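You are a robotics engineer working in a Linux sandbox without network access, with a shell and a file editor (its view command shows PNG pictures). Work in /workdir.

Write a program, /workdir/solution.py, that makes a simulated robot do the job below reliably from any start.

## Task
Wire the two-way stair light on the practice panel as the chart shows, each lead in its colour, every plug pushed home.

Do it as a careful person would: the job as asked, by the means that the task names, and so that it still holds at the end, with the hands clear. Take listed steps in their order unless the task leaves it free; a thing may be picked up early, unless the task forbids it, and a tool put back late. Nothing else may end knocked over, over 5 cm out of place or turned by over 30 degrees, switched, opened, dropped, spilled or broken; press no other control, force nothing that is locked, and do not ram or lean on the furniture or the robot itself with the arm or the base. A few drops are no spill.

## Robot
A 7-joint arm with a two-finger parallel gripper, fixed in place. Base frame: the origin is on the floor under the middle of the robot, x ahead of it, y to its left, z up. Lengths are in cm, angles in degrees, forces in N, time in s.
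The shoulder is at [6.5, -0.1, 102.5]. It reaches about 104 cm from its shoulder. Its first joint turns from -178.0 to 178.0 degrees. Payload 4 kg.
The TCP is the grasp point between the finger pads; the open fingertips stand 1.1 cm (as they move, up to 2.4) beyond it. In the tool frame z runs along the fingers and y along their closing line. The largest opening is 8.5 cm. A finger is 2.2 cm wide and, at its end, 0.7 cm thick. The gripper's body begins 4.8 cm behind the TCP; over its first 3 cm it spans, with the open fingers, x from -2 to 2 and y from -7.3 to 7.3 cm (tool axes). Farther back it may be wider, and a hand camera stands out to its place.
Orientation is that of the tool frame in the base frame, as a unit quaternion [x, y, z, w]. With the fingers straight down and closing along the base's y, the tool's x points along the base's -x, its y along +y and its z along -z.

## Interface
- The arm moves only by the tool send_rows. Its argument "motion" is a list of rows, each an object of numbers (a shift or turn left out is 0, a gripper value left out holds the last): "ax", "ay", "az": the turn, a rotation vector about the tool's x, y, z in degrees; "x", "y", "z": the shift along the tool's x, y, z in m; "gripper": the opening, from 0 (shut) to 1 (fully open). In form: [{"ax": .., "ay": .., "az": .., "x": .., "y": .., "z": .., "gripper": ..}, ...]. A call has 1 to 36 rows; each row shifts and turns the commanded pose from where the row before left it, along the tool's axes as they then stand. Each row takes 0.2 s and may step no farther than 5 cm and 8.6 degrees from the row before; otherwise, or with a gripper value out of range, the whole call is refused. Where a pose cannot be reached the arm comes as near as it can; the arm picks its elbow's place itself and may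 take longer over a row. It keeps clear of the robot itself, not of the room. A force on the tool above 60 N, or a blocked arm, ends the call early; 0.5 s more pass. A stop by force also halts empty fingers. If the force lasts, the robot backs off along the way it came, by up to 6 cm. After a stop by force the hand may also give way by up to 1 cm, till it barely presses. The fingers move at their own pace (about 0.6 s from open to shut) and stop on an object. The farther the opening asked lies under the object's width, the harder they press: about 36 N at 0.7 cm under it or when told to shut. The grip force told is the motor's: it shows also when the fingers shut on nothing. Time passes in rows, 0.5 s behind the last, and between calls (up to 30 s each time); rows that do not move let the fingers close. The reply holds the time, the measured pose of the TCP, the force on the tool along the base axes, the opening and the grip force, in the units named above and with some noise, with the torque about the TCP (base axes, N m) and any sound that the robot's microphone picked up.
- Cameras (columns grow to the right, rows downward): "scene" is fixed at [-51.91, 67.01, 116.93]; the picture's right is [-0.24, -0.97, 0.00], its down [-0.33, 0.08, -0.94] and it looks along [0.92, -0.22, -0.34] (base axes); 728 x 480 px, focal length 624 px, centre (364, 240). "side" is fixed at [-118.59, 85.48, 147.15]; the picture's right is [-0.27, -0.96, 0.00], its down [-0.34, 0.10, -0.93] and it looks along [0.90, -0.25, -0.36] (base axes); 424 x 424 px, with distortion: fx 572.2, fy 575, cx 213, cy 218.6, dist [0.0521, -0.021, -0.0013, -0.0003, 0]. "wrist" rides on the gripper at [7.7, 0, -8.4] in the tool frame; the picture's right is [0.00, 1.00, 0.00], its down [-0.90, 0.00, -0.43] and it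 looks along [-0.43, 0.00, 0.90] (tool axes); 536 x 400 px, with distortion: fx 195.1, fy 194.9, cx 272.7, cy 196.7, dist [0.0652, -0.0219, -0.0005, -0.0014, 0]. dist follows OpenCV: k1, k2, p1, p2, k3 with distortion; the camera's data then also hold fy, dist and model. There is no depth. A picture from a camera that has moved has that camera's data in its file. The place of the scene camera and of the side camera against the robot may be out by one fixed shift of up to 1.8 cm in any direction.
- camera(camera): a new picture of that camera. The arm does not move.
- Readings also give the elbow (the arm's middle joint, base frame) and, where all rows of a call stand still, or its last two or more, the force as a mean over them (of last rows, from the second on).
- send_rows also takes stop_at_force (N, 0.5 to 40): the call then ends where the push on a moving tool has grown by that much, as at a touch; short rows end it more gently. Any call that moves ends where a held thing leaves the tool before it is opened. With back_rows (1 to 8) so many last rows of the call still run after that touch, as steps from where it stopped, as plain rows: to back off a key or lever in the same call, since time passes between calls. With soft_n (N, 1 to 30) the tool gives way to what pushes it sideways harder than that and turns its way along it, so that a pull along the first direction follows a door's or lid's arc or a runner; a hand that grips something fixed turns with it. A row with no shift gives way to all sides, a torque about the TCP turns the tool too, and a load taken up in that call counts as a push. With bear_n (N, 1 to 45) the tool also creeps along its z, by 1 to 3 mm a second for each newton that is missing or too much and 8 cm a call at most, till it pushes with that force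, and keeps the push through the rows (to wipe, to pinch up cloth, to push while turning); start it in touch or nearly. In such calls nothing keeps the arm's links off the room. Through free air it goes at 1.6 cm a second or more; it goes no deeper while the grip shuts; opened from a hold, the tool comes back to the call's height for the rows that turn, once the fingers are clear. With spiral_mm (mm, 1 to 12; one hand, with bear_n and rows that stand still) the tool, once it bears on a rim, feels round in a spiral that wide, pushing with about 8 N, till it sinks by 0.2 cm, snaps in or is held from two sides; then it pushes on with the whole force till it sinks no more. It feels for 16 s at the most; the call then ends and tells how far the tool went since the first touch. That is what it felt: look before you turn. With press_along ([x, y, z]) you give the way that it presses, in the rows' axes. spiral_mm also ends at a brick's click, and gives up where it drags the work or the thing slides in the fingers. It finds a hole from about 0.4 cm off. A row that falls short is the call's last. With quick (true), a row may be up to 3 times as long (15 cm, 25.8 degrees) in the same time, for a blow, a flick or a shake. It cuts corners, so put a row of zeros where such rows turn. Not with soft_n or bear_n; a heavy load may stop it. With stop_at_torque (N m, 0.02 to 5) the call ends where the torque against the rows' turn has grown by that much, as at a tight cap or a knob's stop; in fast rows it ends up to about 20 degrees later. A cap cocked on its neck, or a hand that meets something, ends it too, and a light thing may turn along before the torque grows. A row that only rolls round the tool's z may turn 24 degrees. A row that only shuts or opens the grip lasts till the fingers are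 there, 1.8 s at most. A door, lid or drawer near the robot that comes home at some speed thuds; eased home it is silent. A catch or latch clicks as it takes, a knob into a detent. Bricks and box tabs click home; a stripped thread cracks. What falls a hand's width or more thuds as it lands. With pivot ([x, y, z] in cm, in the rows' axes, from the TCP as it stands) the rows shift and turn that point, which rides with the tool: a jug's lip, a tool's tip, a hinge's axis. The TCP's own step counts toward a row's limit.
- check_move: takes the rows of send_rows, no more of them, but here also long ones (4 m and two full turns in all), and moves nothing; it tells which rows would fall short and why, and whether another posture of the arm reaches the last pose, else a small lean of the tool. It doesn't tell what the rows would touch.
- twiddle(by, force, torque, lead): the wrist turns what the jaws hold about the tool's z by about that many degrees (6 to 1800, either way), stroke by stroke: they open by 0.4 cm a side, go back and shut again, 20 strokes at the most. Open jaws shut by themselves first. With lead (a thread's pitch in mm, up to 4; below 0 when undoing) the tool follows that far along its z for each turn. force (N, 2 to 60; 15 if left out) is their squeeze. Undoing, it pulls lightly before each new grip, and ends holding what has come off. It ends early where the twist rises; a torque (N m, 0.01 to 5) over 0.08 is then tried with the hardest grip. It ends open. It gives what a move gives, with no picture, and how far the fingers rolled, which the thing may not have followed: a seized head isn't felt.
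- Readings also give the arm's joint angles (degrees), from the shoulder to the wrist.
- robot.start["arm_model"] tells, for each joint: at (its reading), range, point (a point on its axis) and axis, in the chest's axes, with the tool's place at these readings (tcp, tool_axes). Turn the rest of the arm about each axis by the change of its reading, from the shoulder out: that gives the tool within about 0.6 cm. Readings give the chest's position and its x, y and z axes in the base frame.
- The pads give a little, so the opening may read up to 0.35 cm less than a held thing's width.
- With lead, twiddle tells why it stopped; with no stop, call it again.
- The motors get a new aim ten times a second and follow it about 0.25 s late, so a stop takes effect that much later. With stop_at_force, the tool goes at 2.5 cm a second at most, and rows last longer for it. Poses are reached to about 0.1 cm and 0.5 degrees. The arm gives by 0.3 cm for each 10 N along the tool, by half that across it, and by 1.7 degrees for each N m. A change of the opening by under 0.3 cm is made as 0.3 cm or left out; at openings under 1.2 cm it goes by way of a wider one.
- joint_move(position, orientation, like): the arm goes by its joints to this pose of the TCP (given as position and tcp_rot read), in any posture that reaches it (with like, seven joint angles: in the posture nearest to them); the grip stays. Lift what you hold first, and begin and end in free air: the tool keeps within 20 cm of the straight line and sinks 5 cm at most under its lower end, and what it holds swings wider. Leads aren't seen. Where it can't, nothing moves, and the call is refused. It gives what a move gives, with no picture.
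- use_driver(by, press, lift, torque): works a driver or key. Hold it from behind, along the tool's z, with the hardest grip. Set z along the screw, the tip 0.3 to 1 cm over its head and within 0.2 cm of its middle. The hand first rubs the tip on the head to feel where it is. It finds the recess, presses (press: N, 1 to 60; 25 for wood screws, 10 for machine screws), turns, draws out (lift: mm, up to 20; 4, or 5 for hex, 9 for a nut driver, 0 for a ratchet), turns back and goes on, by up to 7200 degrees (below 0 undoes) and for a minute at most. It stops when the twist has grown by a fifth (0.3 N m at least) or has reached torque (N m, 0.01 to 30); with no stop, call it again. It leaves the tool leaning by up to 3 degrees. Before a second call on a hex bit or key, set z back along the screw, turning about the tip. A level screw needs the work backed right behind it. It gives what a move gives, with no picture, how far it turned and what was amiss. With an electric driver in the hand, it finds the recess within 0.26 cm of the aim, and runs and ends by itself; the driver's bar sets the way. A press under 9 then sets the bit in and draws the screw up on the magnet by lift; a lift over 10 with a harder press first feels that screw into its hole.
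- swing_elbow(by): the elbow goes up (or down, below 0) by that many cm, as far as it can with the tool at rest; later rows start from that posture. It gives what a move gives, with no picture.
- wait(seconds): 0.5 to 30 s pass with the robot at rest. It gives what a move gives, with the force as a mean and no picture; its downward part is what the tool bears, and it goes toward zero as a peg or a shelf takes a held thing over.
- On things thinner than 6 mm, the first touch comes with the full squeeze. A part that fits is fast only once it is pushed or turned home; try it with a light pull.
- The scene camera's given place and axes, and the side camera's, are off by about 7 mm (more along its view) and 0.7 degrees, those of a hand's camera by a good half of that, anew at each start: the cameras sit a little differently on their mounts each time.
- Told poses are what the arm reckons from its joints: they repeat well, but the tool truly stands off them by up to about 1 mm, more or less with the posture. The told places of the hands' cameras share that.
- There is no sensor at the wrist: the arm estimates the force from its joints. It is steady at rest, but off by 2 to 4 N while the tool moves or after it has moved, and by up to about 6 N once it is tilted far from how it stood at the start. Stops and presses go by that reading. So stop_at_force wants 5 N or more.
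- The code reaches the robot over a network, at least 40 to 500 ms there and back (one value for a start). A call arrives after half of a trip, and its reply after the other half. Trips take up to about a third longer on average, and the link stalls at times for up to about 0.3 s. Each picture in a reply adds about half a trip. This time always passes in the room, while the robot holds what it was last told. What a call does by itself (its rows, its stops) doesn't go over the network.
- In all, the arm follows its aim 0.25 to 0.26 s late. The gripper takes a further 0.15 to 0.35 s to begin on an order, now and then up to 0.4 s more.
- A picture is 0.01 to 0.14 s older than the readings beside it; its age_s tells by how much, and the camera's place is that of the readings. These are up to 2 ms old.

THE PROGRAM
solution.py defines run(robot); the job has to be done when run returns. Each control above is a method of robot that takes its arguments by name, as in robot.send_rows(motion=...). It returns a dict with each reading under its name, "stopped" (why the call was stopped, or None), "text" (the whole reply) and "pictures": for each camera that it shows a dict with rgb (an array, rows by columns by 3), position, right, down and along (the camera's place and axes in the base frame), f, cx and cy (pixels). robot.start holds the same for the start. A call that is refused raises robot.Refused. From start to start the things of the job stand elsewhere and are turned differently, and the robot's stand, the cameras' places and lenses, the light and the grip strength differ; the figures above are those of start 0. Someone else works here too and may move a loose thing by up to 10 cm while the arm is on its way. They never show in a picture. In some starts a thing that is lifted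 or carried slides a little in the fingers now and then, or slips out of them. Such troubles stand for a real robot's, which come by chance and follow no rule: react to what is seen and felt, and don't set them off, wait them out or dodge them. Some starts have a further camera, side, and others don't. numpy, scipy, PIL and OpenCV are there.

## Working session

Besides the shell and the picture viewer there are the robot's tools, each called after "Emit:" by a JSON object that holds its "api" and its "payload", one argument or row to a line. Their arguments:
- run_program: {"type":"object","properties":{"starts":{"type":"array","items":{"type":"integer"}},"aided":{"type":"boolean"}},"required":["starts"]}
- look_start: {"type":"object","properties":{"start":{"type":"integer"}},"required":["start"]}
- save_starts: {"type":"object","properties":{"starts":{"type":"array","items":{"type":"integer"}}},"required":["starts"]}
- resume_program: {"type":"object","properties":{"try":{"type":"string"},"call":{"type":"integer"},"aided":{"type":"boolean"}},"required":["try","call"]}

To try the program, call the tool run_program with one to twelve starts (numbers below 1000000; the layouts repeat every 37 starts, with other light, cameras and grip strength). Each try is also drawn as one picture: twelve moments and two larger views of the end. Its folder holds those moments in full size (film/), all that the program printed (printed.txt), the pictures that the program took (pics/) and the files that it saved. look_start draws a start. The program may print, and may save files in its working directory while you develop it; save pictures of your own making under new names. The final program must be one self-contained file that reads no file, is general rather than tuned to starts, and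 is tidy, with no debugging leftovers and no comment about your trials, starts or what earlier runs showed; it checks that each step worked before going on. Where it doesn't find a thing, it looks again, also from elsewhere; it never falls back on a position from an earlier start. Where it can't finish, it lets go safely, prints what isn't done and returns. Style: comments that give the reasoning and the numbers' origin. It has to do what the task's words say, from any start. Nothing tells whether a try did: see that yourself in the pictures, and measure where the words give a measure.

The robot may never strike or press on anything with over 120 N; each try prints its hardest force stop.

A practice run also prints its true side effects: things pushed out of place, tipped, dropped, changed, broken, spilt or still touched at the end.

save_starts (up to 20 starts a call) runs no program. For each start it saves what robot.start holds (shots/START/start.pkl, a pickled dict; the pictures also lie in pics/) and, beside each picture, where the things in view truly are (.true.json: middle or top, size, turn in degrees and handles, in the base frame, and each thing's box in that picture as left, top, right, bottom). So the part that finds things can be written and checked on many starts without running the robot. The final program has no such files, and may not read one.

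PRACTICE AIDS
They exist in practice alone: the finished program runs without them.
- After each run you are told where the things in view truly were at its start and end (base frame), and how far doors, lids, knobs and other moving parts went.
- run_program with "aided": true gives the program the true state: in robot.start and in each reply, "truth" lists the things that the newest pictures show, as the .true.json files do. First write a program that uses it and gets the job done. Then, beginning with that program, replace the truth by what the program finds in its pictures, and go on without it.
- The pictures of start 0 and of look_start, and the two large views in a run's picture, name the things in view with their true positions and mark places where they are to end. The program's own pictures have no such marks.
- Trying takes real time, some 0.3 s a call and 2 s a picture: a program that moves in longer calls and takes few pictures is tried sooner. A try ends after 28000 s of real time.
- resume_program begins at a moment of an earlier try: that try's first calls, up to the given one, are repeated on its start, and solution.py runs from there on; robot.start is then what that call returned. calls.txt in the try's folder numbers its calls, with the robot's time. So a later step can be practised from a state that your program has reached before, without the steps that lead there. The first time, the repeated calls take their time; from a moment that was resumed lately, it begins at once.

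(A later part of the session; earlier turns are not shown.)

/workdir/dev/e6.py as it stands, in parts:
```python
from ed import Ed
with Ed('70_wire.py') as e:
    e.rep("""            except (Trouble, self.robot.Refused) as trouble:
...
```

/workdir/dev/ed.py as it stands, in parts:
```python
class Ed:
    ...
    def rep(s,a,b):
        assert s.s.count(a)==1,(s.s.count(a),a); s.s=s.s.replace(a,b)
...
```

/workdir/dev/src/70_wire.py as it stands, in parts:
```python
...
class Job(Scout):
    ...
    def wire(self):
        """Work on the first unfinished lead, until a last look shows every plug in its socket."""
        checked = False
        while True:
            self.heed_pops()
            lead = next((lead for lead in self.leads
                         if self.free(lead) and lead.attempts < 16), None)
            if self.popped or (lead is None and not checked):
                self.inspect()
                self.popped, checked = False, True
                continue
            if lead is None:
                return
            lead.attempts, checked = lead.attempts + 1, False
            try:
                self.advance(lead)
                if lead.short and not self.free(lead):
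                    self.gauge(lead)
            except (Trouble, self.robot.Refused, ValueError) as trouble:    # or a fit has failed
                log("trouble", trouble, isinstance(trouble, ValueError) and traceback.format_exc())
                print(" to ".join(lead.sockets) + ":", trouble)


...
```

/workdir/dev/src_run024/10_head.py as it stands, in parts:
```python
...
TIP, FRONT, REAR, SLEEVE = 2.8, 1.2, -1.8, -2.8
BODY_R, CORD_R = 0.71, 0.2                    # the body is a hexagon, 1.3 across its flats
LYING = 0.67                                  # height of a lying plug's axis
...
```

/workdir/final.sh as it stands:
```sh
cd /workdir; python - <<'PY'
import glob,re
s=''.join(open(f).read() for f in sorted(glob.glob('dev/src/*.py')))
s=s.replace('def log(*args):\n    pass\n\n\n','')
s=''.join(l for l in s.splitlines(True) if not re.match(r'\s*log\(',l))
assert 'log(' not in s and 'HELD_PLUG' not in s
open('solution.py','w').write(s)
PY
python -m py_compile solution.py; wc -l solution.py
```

Emit:
{"api": "run_program", "payload": {
  "starts": [85,111,112,113,114,116,118,131,134,135,136,137]
}}

```text
start 85: the program ran to its end; ended at 1306 s after 710 calls; force stops 0; side effects: none; picture: runs/024_start85/film.png
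truly, at the start (base frame, cm): red patch lead middle [22.5, 74.9, 74.3]; red patch plug middle [17.1, 67.9, 74.6], turned -24.0 degrees; red patch plug middle [20.8, 66.3, 74.6], turned -24.0 degrees; red patch lead middle [10.6, 69.8, 74.3]; red patch plug middle [1.9, 69.0, 74.6], turned -72.0 degrees; red patch plug middle [3.1, 65.2, 74.6], turned -72.0 degrees; red patch lead middle [73.8, 18.5, 74.3]; red patch plug middle [65.1, 19.4, 74.6], turned -82.0 degrees; red patch plug middle [65.6, 15.4, 74.6], turned -82.0 degrees; yellow patch lead middle [17.7, 44.9, 74.3]; yellow patch plug middle [19.9, 37.1, 74.6], turned 28.0 degrees; yellow patch plug middle [23.4, 39.1, 74.6], turned 28.0 degrees; yellow patch lead middle [39.0, 22.6, 74.3]; yellow patch plug middle [36.5, 30.6, 74.6], turned -148.0 degrees; yellow patch plug middle [33.1, 28.4, 74.6], turned -148.0 degrees; black patch lead middle [18.6, 58.4, 74.3]
truly, at the end (base frame, cm): red patch lead middle [41.1, 46.0, 87.1]; red patch plug middle [35.8, 45.5, 79.2], turned -76.0 degrees; red patch plug middle [44.0, 43.3, 79.2], turned -48.0 degrees; red patch lead middle [38.9, 53.8, 85.1]; red patch plug middle [33.5, 53.7, 79.2], turned -47.0 degrees; red patch plug middle [38.8, 48.5, 79.2], turned -65.0 degrees; red patch lead middle [52.9, 37.1, 87.3]; red patch plug middle [49.2, 38.0, 79.2], turned -71.0 degrees; red patch plug middle [54.5, 32.8, 79.2], turned -15.0 degrees; yellow patch lead middle [40.5, 36.0, 86.1]; yellow patch plug middle [43.3, 32.1, 79.2], turned -33.0 degrees; yellow patch plug middle [38.1, 37.3, 79.2], turned 15.0 degrees; yellow patch lead middle [44.6, 39.3, 86.7]; yellow patch plug middle [41.0, 40.3, 79.2], turned -34.0 degrees; yellow patch plug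 middle [46.3, 35.1, 79.2], turned -6.0 degrees; black patch lead middle [36.5, 40.3, 83.3]
All 14 plugs are home.

start 111: the program ran to its end; ended at 1419 s after 756 calls; force stops 0; side effects: none; picture: runs/024_start111/film.png
truly, at the start (base frame, cm): red patch lead middle [15.4, 66.3, 74.3]; red patch plug middle [9.6, 59.7, 74.6], turned -28.0 degrees; red patch plug middle [13.1, 57.8, 74.6], turned -28.0 degrees; red patch lead middle [18.3, 78.5, 74.3]; red patch plug middle [9.5, 78.6, 74.6], turned -78.0 degrees; red patch plug middle [10.3, 74.7, 74.6], turned -78.0 degrees; red patch lead middle [74.5, 22.4, 74.3]; red patch plug middle [66.0, 19.7, 74.6], turned -60.0 degrees; red patch plug middle [68.0, 16.3, 74.6], turned -60.0 degrees; yellow patch lead middle [16.4, 48.6, 74.3]; yellow patch plug middle [23.5, 44.2, 74.6], turned 72.0 degrees; yellow patch plug middle [24.7, 48.0, 74.6], turned 72.0 degrees; yellow patch lead middle [35.9, 30.6, 74.3]; yellow patch plug middle [32.6, 38.2, 74.6], turned -143.0 degrees; yellow patch plug middle [29.5, 35.8, 74.6], turned -143.0 degrees; black patch lead middle [30.8, 68.4, 74.3]
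truly, at the end (base frame, cm): red patch lead middle [41.7, 55.8, 87.0]; red patch plug middle [37.1, 57.3, 79.2], turned -84.0 degrees; red patch plug middle [42.3, 52.0, 79.2], turned -53.0 degrees; red patch lead middle [44.3, 50.1, 85.9]; red patch plug middle [47.5, 46.8, 79.2], turned -44.0 degrees; red patch plug middle [39.3, 49.1, 79.2], turned -55.0 degrees; red patch lead middle [56.3, 40.7, 87.2]; red patch plug middle [52.8, 41.6, 79.2], turned -35.0 degrees; red patch plug middle [58.0, 36.3, 79.2], turned -15.0 degrees; yellow patch lead middle [47.8, 42.4, 86.2]; yellow patch plug middle [49.8, 38.6, 79.2], turned -70.0 degrees; yellow patch plug middle [44.6, 43.8, 79.2], turned 5.0 degrees; yellow patch lead middle [45.0, 39.3, 86.4]; yellow patch plug middle [46.8, 35.7, 79.2], turned -12.0 degrees; yellow patch plug middle [41.6, 40.9, 79.2], turned -4.0 degrees; black patch lead middle [45.3, 44.7, 86.4]
supply N to lamp N: the plug has been moved
All 14 plugs are home.

start 112: the program ran to its end; ended at 1618 s after 719 calls; force stops 0; side effects: none; picture: runs/024_start112/film.png
truly, at the start (base frame, cm): red patch lead middle [39.2, 62.4, 74.3]; red patch plug middle [33.5, 55.7, 74.6], turned -27.0 degrees; red patch plug middle [37.1, 53.9, 74.6], turned -27.0 degrees; red patch lead middle [27.2, 62.8, 74.3]; red patch plug middle [19.7, 58.1, 74.6], turned -44.0 degrees; red patch plug middle [22.6, 55.3, 74.6], turned -44.0 degrees; red patch lead middle [80.4, 5.4, 74.3]; red patch plug middle [72.7, 1.1, 74.6], turned -48.0 degrees; red patch plug middle [75.3, -1.8, 74.6], turned -48.0 degrees; yellow patch lead middle [42.1, 34.3, 74.3]; yellow patch plug middle [46.2, 27.1, 74.6], turned 44.0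 degrees; yellow patch plug middle [49.1, 29.9, 74.6], turned 44.0 degrees; yellow patch lead middle [64.4, 12.6, 74.3]; yellow patch plug middle [57.9, 17.8, 74.6], turned -115.0 degrees; yellow patch plug middle [56.2, 14.2, 74.6], turned -115.0 degrees; black patch lead middle [47.6, 51.0, 74.3]
truly, at the end (base frame, cm): red patch lead middle [58.3, 43.9, 87.5]; red patch plug middle [60.0, 41.4, 79.2], turned 129.0 degrees; red patch plug middle [54.7, 46.7, 79.2], turned -86.0 degrees; red patch lead middle [61.3, 39.2, 86.3]; red patch plug middle [65.2, 36.2, 79.2], turned -23.0 degrees; red patch plug middle [57.0, 38.5, 79.2], turned -43.0 degrees; red patch lead middle [71.9, 30.7, 81.4]; red patch plug middle [75.7, 25.8, 79.2], turned -43.0 degrees; red patch plug middle [70.4, 31.0, 79.2], turned -127.0 degrees; yellow patch lead middle [64.3, 29.7, 85.7]; yellow patch plug middle [59.3, 30.3, 79.2], turned -35.0 degrees; yellow patch plug middle [64.5, 25.0, 79.2], turned -24.0 degrees; yellow patch lead middle [66.2, 32.0, 85.9]; yellow patch plug middle [67.5, 28.0, 79.2], turned -45.0 degrees; yellow patch plug middle [62.2, 33.2, 79.2], turned -52.0 degrees; black patch lead middle [59.6, 33.8, 83.6]
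All 14 plugs are home.

start 113: the program ran to its end; ended at 1476 s after 699 calls; force stops 0; side effects: none; picture: runs/024_start113/film.png
truly, at the start (base frame, cm): red patch lead middle [36.8, 62.8, 74.3]; red patch plug middle [28.7, 59.4, 74.6], turned -55.0 degrees; red patch plug middle [31.0, 56.1, 74.6], turned -55.0 degrees; red patch lead middle [41.6, 71.0, 74.3]; red patch plug middle [32.9, 69.6, 74.6], turned -68.0 degrees; red patch plug middle [34.4, 65.9, 74.6], turned -68.0 degrees; red patch lead middle [83.4, 5.9, 74.3]; red patch plug middle [75.4, 2.3, 74.6], turned -53.0 degrees; red patch plug middle [77.8, -0.9, 74.6], turned -53.0 degrees; yellow patch lead middle [36.9, 35.6, 74.3]; yellow patch plug middle [39.5, 27.7, 74.6], turned 32.0 degrees; yellow patch plug middle [42.8, 29.8, 74.6], turned 32.0 degrees; yellow patch lead middle [52.7, 11.5, 74.3]; yellow patch plug middle [51.2, 19.7, 74.6], turned -156.0 degrees; yellow patch plug middle [47.6, 18.1, 74.6], turned -156.0 degrees; black patch lead middle [36.5, 51.1, 74.3]
truly, at the end (base frame, cm): red patch lead middle [51.4, 45.9, 87.1]; red patch plug middle [47.7, 46.7, 79.2], turned -27.0 degrees; red patch plug middle [52.9, 41.4, 79.2], turned -26.0 degrees; red patch lead middle [54.6, 38.8, 86.5]; red patch plug middle [58.1, 36.2, 79.2], turned -28.0 degrees; red patch plug middle [49.9, 38.5, 79.2], turned -15.0 degrees; red patch lead middle [68.7, 30.6, 85.8]; red patch plug middle [63.4, 31.0, 79.2], turned -36.0 degrees; red patch plug middle [68.6, 25.7, 79.2], turned -46.0 degrees; yellow patch lead middle [56.8, 29.7, 84.7]; yellow patch plug middle [57.4, 25.0, 79.2], turned -35.0 degrees; yellow patch plug middle [52.2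, 30.3, 79.2], turned -25.0 degrees; yellow patch lead middle [58.9, 32.0, 86.7]; yellow patch plug middle [55.2, 33.2, 79.2], turned -36.0 degrees; yellow patch plug middle [60.4, 28.0, 79.2], turned -44.0 degrees; black patch lead middle [52.6, 34.7, 83.1]
switch A C to fuse OUT: the plug did not arrive: it fell short
All 14 plugs are home.

start 114: the program ran to its end; ended at 1265 s after 654 calls; force stops 0; side effects: none; picture: runs/024_start114/film.png
truly, at the start (base frame, cm): red patch lead middle [29.8, 60.6, 74.3]; red patch plug middle [22.4, 55.7, 74.6], turned -43.0 degrees; red patch plug middle [25.3, 53.0, 74.6], turned -43.0 degrees; red patch lead middle [14.2, 69.0, 74.3]; red patch plug middle [10.6, 60.9, 74.6], turned -11.0 degrees; red patch plug middle [14.5, 60.2, 74.6], turned -11.0 degrees; red patch lead middle [69.9, 3.0, 74.3]; red patch plug middle [61.5, 0.1, 74.6], turned -58.0 degrees; red patch plug middle [63.7, -3.3, 74.6], turned -58.0 degrees; yellow patch lead middle [24.4, 35.9, 74.3]; yellow patch plug middle [29.2, 29.4, 74.6], turned 59.0 degrees; yellow patch plug middle [31.2, 32.8, 74.6], turned 59.0 degrees; yellow patch lead middle [49.0, 12.6, 74.3]; yellow patch plug middle [45.3, 20.1, 74.6], turned -140.0 degrees; yellow patch plug middle [42.3, 17.5, 74.6], turned -140.0 degrees; black patch lead middle [29.2, 49.8, 74.3]
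truly, at the end (base frame, cm): red patch lead middle [44.7, 44.7, 87.4]; red patch plug middle [40.6, 46.7, 79.2], turned -85.0 degrees; red patch plug middle [45.8, 41.4, 79.2], turned -63.0 degrees; red patch lead middle [47.4, 39.0, 86.5]; red patch plug middle [51.1, 36.2, 79.2], turned -32.0 degrees; red patch plug middle [42.9, 38.5, 79.2], turned -2.0 degrees; red patch lead middle [60.9, 29.8, 86.9]; red patch plug middle [56.3, 31.0, 79.2], turned -36.0 degrees; red patch plug middle [61.5, 25.8, 79.2], turned -63.0 degrees; yellow patch lead middle [50.9, 28.5, 84.2]; yellow patch plug middle [50.3, 25.0, 79.2], turned 1.0 degrees; yellow patch plug middle [45.1, 30.3, 79.2], turned -4.0 degrees; yellow patch lead middle [52.3, 32.5, 86.3]; yellow patch plug middle [48.1, 33.2, 79.2], turned -13.0 degrees; yellow patch plug middle [53.3, 28.0, 79.2], turned -23.0 degrees; black patch lead middle [45.9, 34.9, 82.9]
All 14 plugs are home.

start 116: the program ran to its end; ended at 1600 s after 757 calls; force stops 0; side effects: none; picture: runs/024_start116/film.png
truly, at the start (base frame, cm): red patch lead middle [25.0, 62.1, 74.3]; red patch plug middle [16.2, 60.9, 74.6], turned -69.0 degrees; red patch plug middle [17.7, 57.2, 74.6], turned -69.0 degrees; red patch lead middle [22.9, 82.1, 74.3]; red patch plug middle [17.0, 75.5, 74.6], turned -29.0 degrees; red patch plug middle [20.5, 73.6, 74.6], turned -29.0 degrees; red patch lead middle [73.9, 21.2, 74.3]; red patch plug middle [66.5, 16.4, 74.6], turned -44.0 degrees; red patch plug middle [69.4, 13.6, 74.6], turned -44.0 degrees; yellow patch lead middle [24.9, 43.7, 74.3]; yellow patch plug middle [28.6, 36.2, 74.6], turned 40.0 degrees; yellow patch plug middle [31.6,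 38.8, 74.6], turned 40.0 degrees; yellow patch lead middle [51.2, 15.2, 74.3]; yellow patch plug middle [48.2, 22.9, 74.6], turned -145.0 degrees; yellow patch plug middle [44.9, 20.7, 74.6], turned -145.0 degrees; black patch lead middle [35.2, 64.8, 74.3]
truly, at the end (base frame, cm): red patch lead middle [44.5, 51.8, 86.8]; red patch plug middle [45.8, 48.5, 79.2], turned -55.0 degrees; red patch plug middle [40.6, 53.7, 79.2], turned -68.0 degrees; red patch lead middle [47.6, 46.1, 86.4]; red patch plug middle [51.1, 43.3, 79.2], turned -42.0 degrees; red patch plug middle [42.9, 45.5, 79.2], turned -15.0 degrees; red patch lead middle [60.0, 37.3, 87.1]; red patch plug middle [56.3, 38.0, 79.2], turned -49.0 degrees; red patch plug middle [61.5, 32.8, 79.2], turned -15.0 degrees; yellow patch lead middle [48.8, 36.1, 86.0]; yellow patch plug middle [50.4, 32.1, 79.2], turned -67.0 degrees; yellow patch plug middle [45.1, 37.3, 79.2], turned -5.0 degrees; yellow patch lead middle [51.4, 38.2, 86.5]; yellow patch plug middle [53.3, 35.1, 79.2], turned -85.0 degrees; yellow patch plug middle [48.1, 40.3, 79.2], turned -49.0 degrees; black patch lead middle [45.1, 40.9, 83.4]
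fuse IN to supply L: something is caught under the plug
All 14 plugs are home.

start 118: the program ran to its end; ended at 1521 s after 738 calls; force stops 0; side effects: none; picture: runs/024_start118/film.png
truly, at the start (base frame, cm): red patch lead middle [5.6, 59.1, 74.3]; red patch plug middle [-0.3, 52.5, 74.6], turned -29.0 degrees; red patch plug middle [3.2, 50.6, 74.6], turned -29.0 degrees; red patch lead middle [17.1, 71.2, 74.3]; red patch plug middle [8.3, 71.8, 74.6], turned -81.0 degrees; red patch plug middle [8.9, 67.8, 74.6], turned -81.0 degrees; red patch lead middle [75.3, 17.6, 74.3]; red patch plug middle [66.4, 17.9, 74.6], turned -79.0 degrees; red patch plug middle [67.2, 14.0, 74.6], turned -79.0 degrees; yellow patch lead middle [19.0, 36.0, 74.3]; yellow patch plug middle [22.3, 28.4, 74.6], turned 37.0 degrees; yellow patch plug middle [25.5, 30.8, 74.6], turned 37.0 degrees; yellow patch lead middle [35.3, 17.8, 74.3]; yellow patch plug middle [30.9, 24.9, 74.6], turned -134.0 degrees; yellow patch plug middle [28.2, 22.1, 74.6], turned -134.0 degrees; black patch lead middle [22.0, 64.6, 74.3]
truly, at the end (base frame, cm): red patch lead middle [33.8, 48.4, 86.9]; red patch plug middle [35.2, 45.0, 79.2], turned -78.0 degrees; red patch plug middle [30.0, 50.2, 79.2], turned -79.0 degrees; red patch lead middle [36.1, 43.2, 84.8]; red patch plug middle [40.4, 39.7, 79.2], turned -64.0 degrees; red patch plug middle [32.3, 42.0, 79.2], turned -72.0 degrees; red patch lead middle [48.2, 32.9, 87.5]; red patch plug middle [50.9, 29.3, 79.2], turned -15.0 degrees; red patch plug middle [45.7, 34.5, 79.2], turned 143.0 degrees; yellow patch lead middle [38.8, 35.0, 86.3]; yellow patch plug middle [42.7, 31.5, 79.2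], turned 20.0 degrees; yellow patch plug middle [37.5, 36.8, 79.2], turned 15.0 degrees; yellow patch lead middle [38.2, 32.0, 86.9]; yellow patch plug middle [34.5, 33.8, 79.2], turned -95.0 degrees; yellow patch plug middle [39.7, 28.6, 79.2], turned 49.0 degrees; black patch lead middle [39.2, 38.4, 86.0]
lamp E to supply E: the plug did not snap home
All 14 plugs are home.

start 131: the program ran to its end; ended at 1518 s after 768 calls; force stops 0; side effects: none; picture: runs/024_start131/film.png
truly, at the start (base frame, cm): red patch lead middle [41.9, 58.1, 74.3]; red patch plug middle [33.5, 55.5, 74.6], turned -60.0 degrees; red patch plug middle [35.5, 52.0, 74.6], turned -60.0 degrees; red patch lead middle [27.6, 59.2, 74.3]; red patch plug middle [21.0, 53.3, 74.6], turned -35.0 degrees; red patch plug middle [24.3, 51.0, 74.6], turned -35.0 degrees; red patch lead middle [90.7, 16.7, 74.3]; red patch plug middle [85.1, 9.8, 74.6], turned -26.0 degrees; red patch plug middle [88.7, 8.1, 74.6], turned -26.0 degrees; yellow patch lead middle [42.0, 36.6, 74.3]; yellow patch plug middle [45.0, 28.8, 74.6], turned 36.0 degrees; yellow patch plug middle [48.2, 31.2, 74.6], turned 36.0 degrees; yellow patch lead middle [66.4, 9.0, 74.3]; yellow patch plug middle [63.6, 16.8, 74.6], turned -146.0 degrees; yellow patch plug middle [60.3, 14.6, 74.6], turned -146.0 degrees; black patch lead middle [46.2, 53.0, 74.3]
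truly, at the end (base frame, cm): red patch lead middle [61.9, 39.4, 86.1]; red patch plug middle [65.2, 36.2, 79.2], turned -41.0 degrees; red patch plug middle [57.0, 38.5, 79.2], turned -45.0 degrees; red patch lead middle [58.4, 45.7, 87.2]; red patch plug middle [54.7, 46.7, 79.2], turned -8.0 degrees; red patch plug middle [60.0, 41.4, 79.2], turned -42.0 degrees; red patch lead middle [75.6, 30.8, 85.9]; red patch plug middle [70.4, 31.0, 79.2], turned -36.0 degrees; red patch plug middle [75.7, 25.7, 79.2], turned -4.0 degrees; yellow patch lead middle [63.9, 29.7, 86.1]; yellow patch plug middle [59.3, 30.3, 79.2], turned -36.0 degrees; yellow patch plug middle [64.5, 25.0, 79.2], turned -45.0 degrees; yellow patch lead middle [66.4, 31.9, 86.6]; yellow patch plug middle [62.2, 33.2, 79.2], turned -34.0 degrees; yellow patch plug middle [67.5, 28.0, 79.2], turned -46.0 degrees; black patch lead middle [58.7, 33.5, 82.8]
switch A 1 to switch B 1: the fingers did not close on the plug alone
switch A 1 to switch B 1: the fingers did not close on the plug alone
switch A 1 to switch B 1: the fingers did not close on the plug alone
All 14 plugs are home.

start 134: the program ran to its end; ended at 1351 s after 704 calls; force stops 0; side effects: none; picture: runs/024_start134/film.png
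truly, at the start (base frame, cm): red patch lead middle [8.7, 54.4, 74.3]; red patch plug middle [2.9, 47.8, 74.6], turned -28.0 degrees; red patch plug middle [6.4, 45.9, 74.6], turned -29.0 degrees; red patch lead middle [12.6, 63.3, 74.3]; red patch plug middle [3.8, 63.0, 74.6], turned -75.0 degrees; red patch plug middle [4.8, 59.1, 74.6], turned -75.0 degrees; red patch lead middle [69.0, 5.1, 74.3]; red patch plug middle [60.3, 3.6, 74.6], turned -67.0 degrees; red patch plug middle [61.9, -0.1, 74.6], turned -67.0 degrees; yellow patch lead middle [14.2, 34.4, 74.3]; yellow patch plug middle [19.9, 28.3, 74.6], turned 57.0 degrees; yellow patch plug middle [22.1, 31.7, 74.6], turned 57.0 degrees; yellow patch lead middle [37.7, 10.1, 74.3]; yellow patch plug middle [36.2, 18.3, 74.6], turned -155.0 degrees; yellow patch plug middle [32.6, 16.7, 74.6], turned -155.0 degrees; black patch lead middle [21.6, 62.7, 74.3]
truly, at the end (base frame, cm): red patch lead middle [36.9, 45.5, 87.4]; red patch plug middle [33.5, 46.6, 79.2], turned -48.0 degrees; red patch plug middle [38.8, 41.4, 79.2], turned 5.0 degrees; red patch lead middle [40.4, 36.8, 87.5]; red patch plug middle [35.8, 38.5, 79.2], turned -85.0 degrees; red patch plug middle [44.0, 36.2, 79.2], turned 4.0 degrees; red patch lead middle [53.3, 28.9, 87.4]; red patch plug middle [49.2, 31.0, 79.2], turned -104.0 degrees; red patch plug middle [54.5, 25.7, 79.2], turned -66.0 degrees; yellow patch lead middle [41.0, 28.5, 86.4]; yellow patch plug middle [43.3, 25.0, 79.2], turned -48.0 degrees; yellow patch plug middle [38.1, 30.2, 79.2], turned 4.0 degrees; yellow patch lead middle [43.5, 31.0, 86.3]; yellow patch plug middle [46.2, 28.0, 79.2], turned -102.0 degrees; yellow patch plug middle [41.0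, 33.2, 79.2], turned -46.0 degrees; black patch lead middle [41.4, 33.7, 86.9]
All 14 plugs are home.

start 135: the program ran to its end; ended at 1690 s after 837 calls; force stops 0; side effects: none; picture: runs/024_start135/film.png
truly, at the start (base frame, cm): red patch lead middle [23.5, 52.7, 74.3]; red patch plug middle [16.9, 46.7, 74.6], turned -32.0 degrees; red patch plug middle [20.3, 44.6, 74.6], turned -32.0 degrees; red patch lead middle [28.1, 67.2, 74.3]; red patch plug middle [21.6, 61.2, 74.6], turned -34.0 degrees; red patch plug middle [24.9, 59.0, 74.6], turned -34.0 degrees; red patch lead middle [70.8, 2.2, 74.3]; red patch plug middle [64.6, -4.1, 74.6], turned -32.0 degrees; red patch plug middle [68.0, -6.2, 74.6], turned -32.0 degrees; yellow patch lead middle [25.6, 34.4, 74.3]; yellow patch plug middle [31.5, 28.6, 74.6], turned 60.0 degrees; yellow patch plug middle [33.5, 32.0, 74.6], turned 60.0 degrees; yellow patch lead middle [47.9, 9.8, 74.3]; yellow patch plug middle [43.5, 16.9, 74.6], turned -134.0 degrees; yellow patch plug middle [40.7, 14.0, 74.6], turned -134.0 degrees; black patch lead middle [37.3, 60.4, 74.3]
truly, at the end (base frame, cm): red patch lead middle [47.7, 42.1, 87.2]; red patch plug middle [44.1, 43.1, 79.2], turned 3.0 degrees; red patch plug middle [49.4, 37.9, 79.2], turned -15.0 degrees; red patch lead middle [51.0, 35.4, 86.5]; red patch plug middle [54.6, 32.7, 79.2], turned -31.0 degrees; red patch plug middle [46.4, 34.9, 79.2], turned -13.0 degrees; red patch lead middle [64.6, 26.6, 86.6]; red patch plug middle [59.8, 27.4, 79.2], turned -35.0 degrees; red patch plug middle [65.1, 22.2, 79.2], turned -48.0 degrees; yellow patch lead middle [51.2, 25.8, 86.3]; yellow patch plug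 middle [53.9, 21.5, 79.2], turned -28.0 degrees; yellow patch plug middle [48.7, 26.7, 79.2], turned -5.0 degrees; yellow patch lead middle [53.2, 26.0, 86.7]; yellow patch plug middle [51.6, 29.7, 79.2], turned -42.0 degrees; yellow patch plug middle [56.9, 24.4, 79.2], turned -34.0 degrees; black patch lead middle [48.4, 29.8, 82.7]
switch A C to fuse OUT: the plug did not arrive: it fell short
All 14 plugs are home.

start 136: the program ran to its end; ended at 1769 s after 744 calls; force stops 0; side effects: none; picture: runs/024_start136/film.png
truly, at the start (base frame, cm): red patch lead middle [23.9, 57.6, 74.3]; red patch plug middle [20.0, 49.7, 74.6], turned -13.0 degrees; red patch plug middle [23.9, 48.8, 74.6], turned -13.0 degrees; red patch lead middle [20.1, 68.0, 74.3]; red patch plug middle [15.4, 60.6, 74.6], turned -20.0 degrees; red patch plug middle [19.1, 59.3, 74.6], turned -20.0 degrees; red patch lead middle [78.1, 6.1, 74.3]; red patch plug middle [70.0, 2.8, 74.6], turned -54.0 degrees; red patch plug middle [72.3, -0.5, 74.6], turned -54.0 degrees; yellow patch lead middle [29.7, 39.7, 74.3]; yellow patch plug middle [32.4, 33.0, 74.6], turned 17.0 degrees; yellow patch plug middle [36.2, 34.2, 74.6], turned 17.0 degrees; yellow patch lead middle [48.9, 19.4, 74.3]; yellow patch plug middle [45.2, 26.9, 74.6], turned -140.0 degrees; yellow patch plug middle [42.2, 24.3, 74.6], turned -140.0 degrees; black patch lead middle [38.1, 53.7, 74.3]
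truly, at the end (base frame, cm): red patch lead middle [51.5, 46.0, 87.0]; red patch plug middle [47.7, 46.7, 79.2], turned -29.0 degrees; red patch plug middle [52.9, 41.4, 79.2], turned -48.0 degrees; red patch lead middle [54.7, 39.9, 85.5]; red patch plug middle [58.1, 36.2, 79.2], turned -10.0 degrees; red patch plug middle [49.9, 38.5, 79.2], turned -76.0 degrees; red patch lead middle [67.9, 29.6, 87.0]; red patch plug middle [63.4, 31.0, 79.2], turned -44.0 degrees; red patch plug middle [68.6, 25.7, 79.2], turned -64.0 degrees; yellow patch lead middle [57.3, 29.2, 83.8]; yellow patch plug middle [57.4, 25.0, 79.2], turned -34.0 degrees; yellow patch plug middle [52.2, 30.3, 79.2], turned -51.0 degrees; yellow patch lead middle [58.9, 32.1, 86.7]; yellow patch plug middle [55.2, 33.2, 79.2], turned -34.0 degrees; yellow patch plug middle [60.4, 28.0, 79.2], turned -45.0 degrees; black patch lead middle [52.7, 35.1, 82.3]
fuse IN to supply L: the pin does not find the hole
supply N to lamp N: something lay under the fingers
All 14 plugs are home.

start 137: the program ran to its end; ended at 1703 s after 736 calls; force stops 0; side effects: none; picture: runs/024_start137/film.png
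truly, at the start (base frame, cm): red patch lead middle [22.5, 63.5, 74.3]; red patch plug middle [15.4, 58.3, 74.6], turned -41.0 degrees; red patch plug middle [18.4, 55.6, 74.6], turned -41.0 degrees; red patch lead middle [13.4, 74.7, 74.3]; red patch plug middle [8.9, 67.1, 74.6], turned -18.0 degrees; red patch plug middle [12.7, 65.9, 74.6], turned -18.0 degrees; red patch lead middle [71.8, 10.9, 74.4]; red patch plug middle [65.2, 5.1, 74.6], turned -34.0 degrees; red patch plug middle [70.4, 1.7, 74.7], turned -18.0 degrees; yellow patch lead middle [19.3, 40.3, 74.3]; yellow patch plug middle [21.7, 32.3, 74.6], turned 31.0 degrees; yellow patch plug middle [25.2, 34.4, 74.6], turned 31.0 degrees; yellow patch lead middle [46.1, 11.1, 74.3]; yellow patch plug middle [41.2, 18.1, 74.6], turned -121.0 degrees; yellow patch plug middle [39.2, 14.6, 74.6], turned -121.0 degrees; black patch lead middle [20.1, 51.3, 74.3]
truly, at the end (base frame, cm): red patch lead middle [38.1, 45.0, 87.0]; red patch plug middle [33.5, 46.7, 79.2], turned -93.0 degrees; red patch plug middle [38.8, 41.4, 79.2], turned -70.0 degrees; red patch lead middle [40.7, 35.4, 86.9]; red patch plug middle [35.8, 38.4, 79.2], turned -83.0 degrees; red patch plug middle [44.0, 36.2, 79.2], turned -15.0 degrees; red patch lead middle [52.7, 29.8, 86.8]; red patch plug middle [54.5, 25.8, 79.2], turned -41.0 degrees; red patch plug middle [49.2, 31.0, 79.2], turned -4.0 degrees; yellow patch lead middle [41.8, 28.4, 86.9]; yellow patch plug middle [38.0, 30.3, 79.2], turned -105.0 degrees; yellow patch plug middle [43.3, 25.0, 79.2], turned 34.0 degrees; yellow patch lead middle [45.8, 32.5, 85.7]; yellow patch plug middle [41.0, 33.2, 79.2], turned 29.0 degrees; yellow patch plug middle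 [46.3, 28.0, 79.2], turned -6.0 degrees; black patch lead middle [40.3, 32.9, 87.6]
All 14 plugs are home.
```

```bash
cd /workdir; diff -r dev/src dev/src_run024 && echo same; grep -l "thud" runs/024*/out.txt; grep -c "Traceback" runs/024*/out.txt | tr '\n' ' '; for r in runs/024*; do echo -n "$(grep -c 'heard: snap' $r/out.txt) "; done; echo; sh final.sh; awk 'length>100{print FNR}' solution.py; grep -n -i "log\b\|debug\|trial\|start [0-9]\|run [0-9]\|truth\|open(\|pickle\|traceback" solution.py; python -m pyflakes solution.py 2>&1 | head
```

```text
same
runs/024_start111/out.txt:0 runs/024_start112/out.txt:0 runs/024_start113/out.txt:0 runs/024_start114/out.txt:0 runs/024_start116/out.txt:0 runs/024_start118/out.txt:0 runs/024_start131/out.txt:0 runs/024_start134/out.txt:0 runs/024_start135/out.txt:0 runs/024_start136/out.txt:0 runs/024_start137/out.txt:0 runs/024_start85/out.txt:0 63 65 62 62 61 58 68 59 58 64 56 60 
1951 solution.py
python3.13: No module named pyflakes
```

```bash
cd /workdir/dev; cat > e7.py <<'E'
from ed import Ed
with Ed('70_wire.py') as e:
    e.rep("""            except (Trouble, self.robot.Refused, ValueError) as trouble:    # or a fit has failed
""","""            except (Trouble, self.robot.Refused, ValueError) as trouble:
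                # A fit to a poor picture raises ValueError; that, too, calls for a new look.
""")
E
python e7.py; cd /workdir; sh final.sh; python - <<'E'
import ast,re,collections
s=open('solution.py').read(); t=ast.parse(s)
words=collections.Counter(re.findall(r'[A-Za-z_]\w*',s))
names=set()
for n in ast.walk(t):
    if isinstance(n,(ast.FunctionDef,ast.ClassDef)): names.add(n.name)
    if isinstance(n,ast.Name) and isinstance(n.ctx,ast.Store): names.add(n.id)
    if isinstance(n,ast.Attribute) and isinstance(n.ctx,ast.Store): names.add(n.attr)
    if isinstance(n,ast.alias): names.add(n.asname or n.name)
print('used once:',[n for n in names if words[n]<2])
for f in ast.walk(t):
    if isinstance(f,ast.FunctionDef):
        st={n.id for n in ast.walk(f) if isinstance(n,ast.Name) and isinstance(n.ctx,ast.Store)}|{a.arg for a in f.args.args}
        ld={n.id for n in ast.walk(f) if isinstance(n,ast.Name) and isinstance(n.ctx,ast.Load)}
        if st-ld-{'_','self'}: print(f.name,st-ld-{'_','self'})
import builtins
defined=names|{a.arg for n in ast.walk(t) if isinstance(n,(ast.FunctionDef,ast.Lambda)) for a in n.args.args+[x for x in (n.args.vararg,n.args.kwarg) if x]}|{n.name for n in ast.walk(t) if isinstance(n,ast.ExceptHandler)}
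print('undefined:',{n.id for n in ast.walk(t) if isinstance(n,ast.Name) and n.id not in defined and not hasattr(builtins,n.id)})
print(max(map(len,s.splitlines())), [i for i,l in enumerate(s.splitlines()) if l!=l.rstrip()])
E
tail -38 solution.py; md5sum solution.py
```

```text
1952 solution.py
used once: ['run', 'CORD_R']
find_chart {'score'}
undefined: set()
100 []
    def heed_pops(self):
        """Forget what has been heard, but for a pop: that is a seated plug coming out."""
        self.popped |= "pop" in self.arm.heard
        self.arm.heard = ""

    def wire(self):
        """Work on the first unfinished lead, until a last look shows every plug in its socket."""
        checked = False
        while True:
            self.heed_pops()
            lead = next((lead for lead in self.leads
                         if self.free(lead) and lead.attempts < 16), None)
            if self.popped or (lead is None and not checked):
                self.inspect()
                self.popped, checked = False, True
                continue
            if lead is None:
                return
            lead.attempts, checked = lead.attempts + 1, False
            try:
                self.advance(lead)
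                if lead.short and not self.free(lead):
                    self.gauge(lead)
            except (Trouble, self.robot.Refused, ValueError) as trouble:
                # A fit to a poor picture raises ValueError; that, too, calls for a new look.
                print(" to ".join(lead.sockets) + ":", trouble)


def run(robot):
    job = Job(robot)
    try:
        job.map_bench()
        job.wire()
        job.unwind(np.zeros(3))
    except (Trouble, robot.Refused) as trouble:
        print(trouble)
    empty = [socket for socket in SOCKETS if socket not in job.seated]
    print("Not wired: " + ", ".join(empty) if empty else "All 14 plugs are home.")
f142695ca15b0c21267bec9d08ba1a04  solution.py
```

```bash
cd /workdir/dev; cat > e8.py <<'E'
from ed import Ed
with Ed('10_head.py') as e:
    e.rep("BODY_R, CORD_R = 0.71, 0.2                    #","BODY_R = 0.71                                 #")
E
python e8.py; cd /workdir; sh final.sh; grep -n "BODY_R =\|CORD_R" solution.py; python -c "import solution; print(solution.run)"; cp solution.py dev/final_run025.py; md5sum solution.py
```

```text
1952 solution.py
49:BODY_R = 0.71                                 # the body is a hexagon, 1.3 across its flats
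<function run at 0x7f2fe494d440>
6b467eff0509dfd05c37fa7da52b6240  solution.py
```

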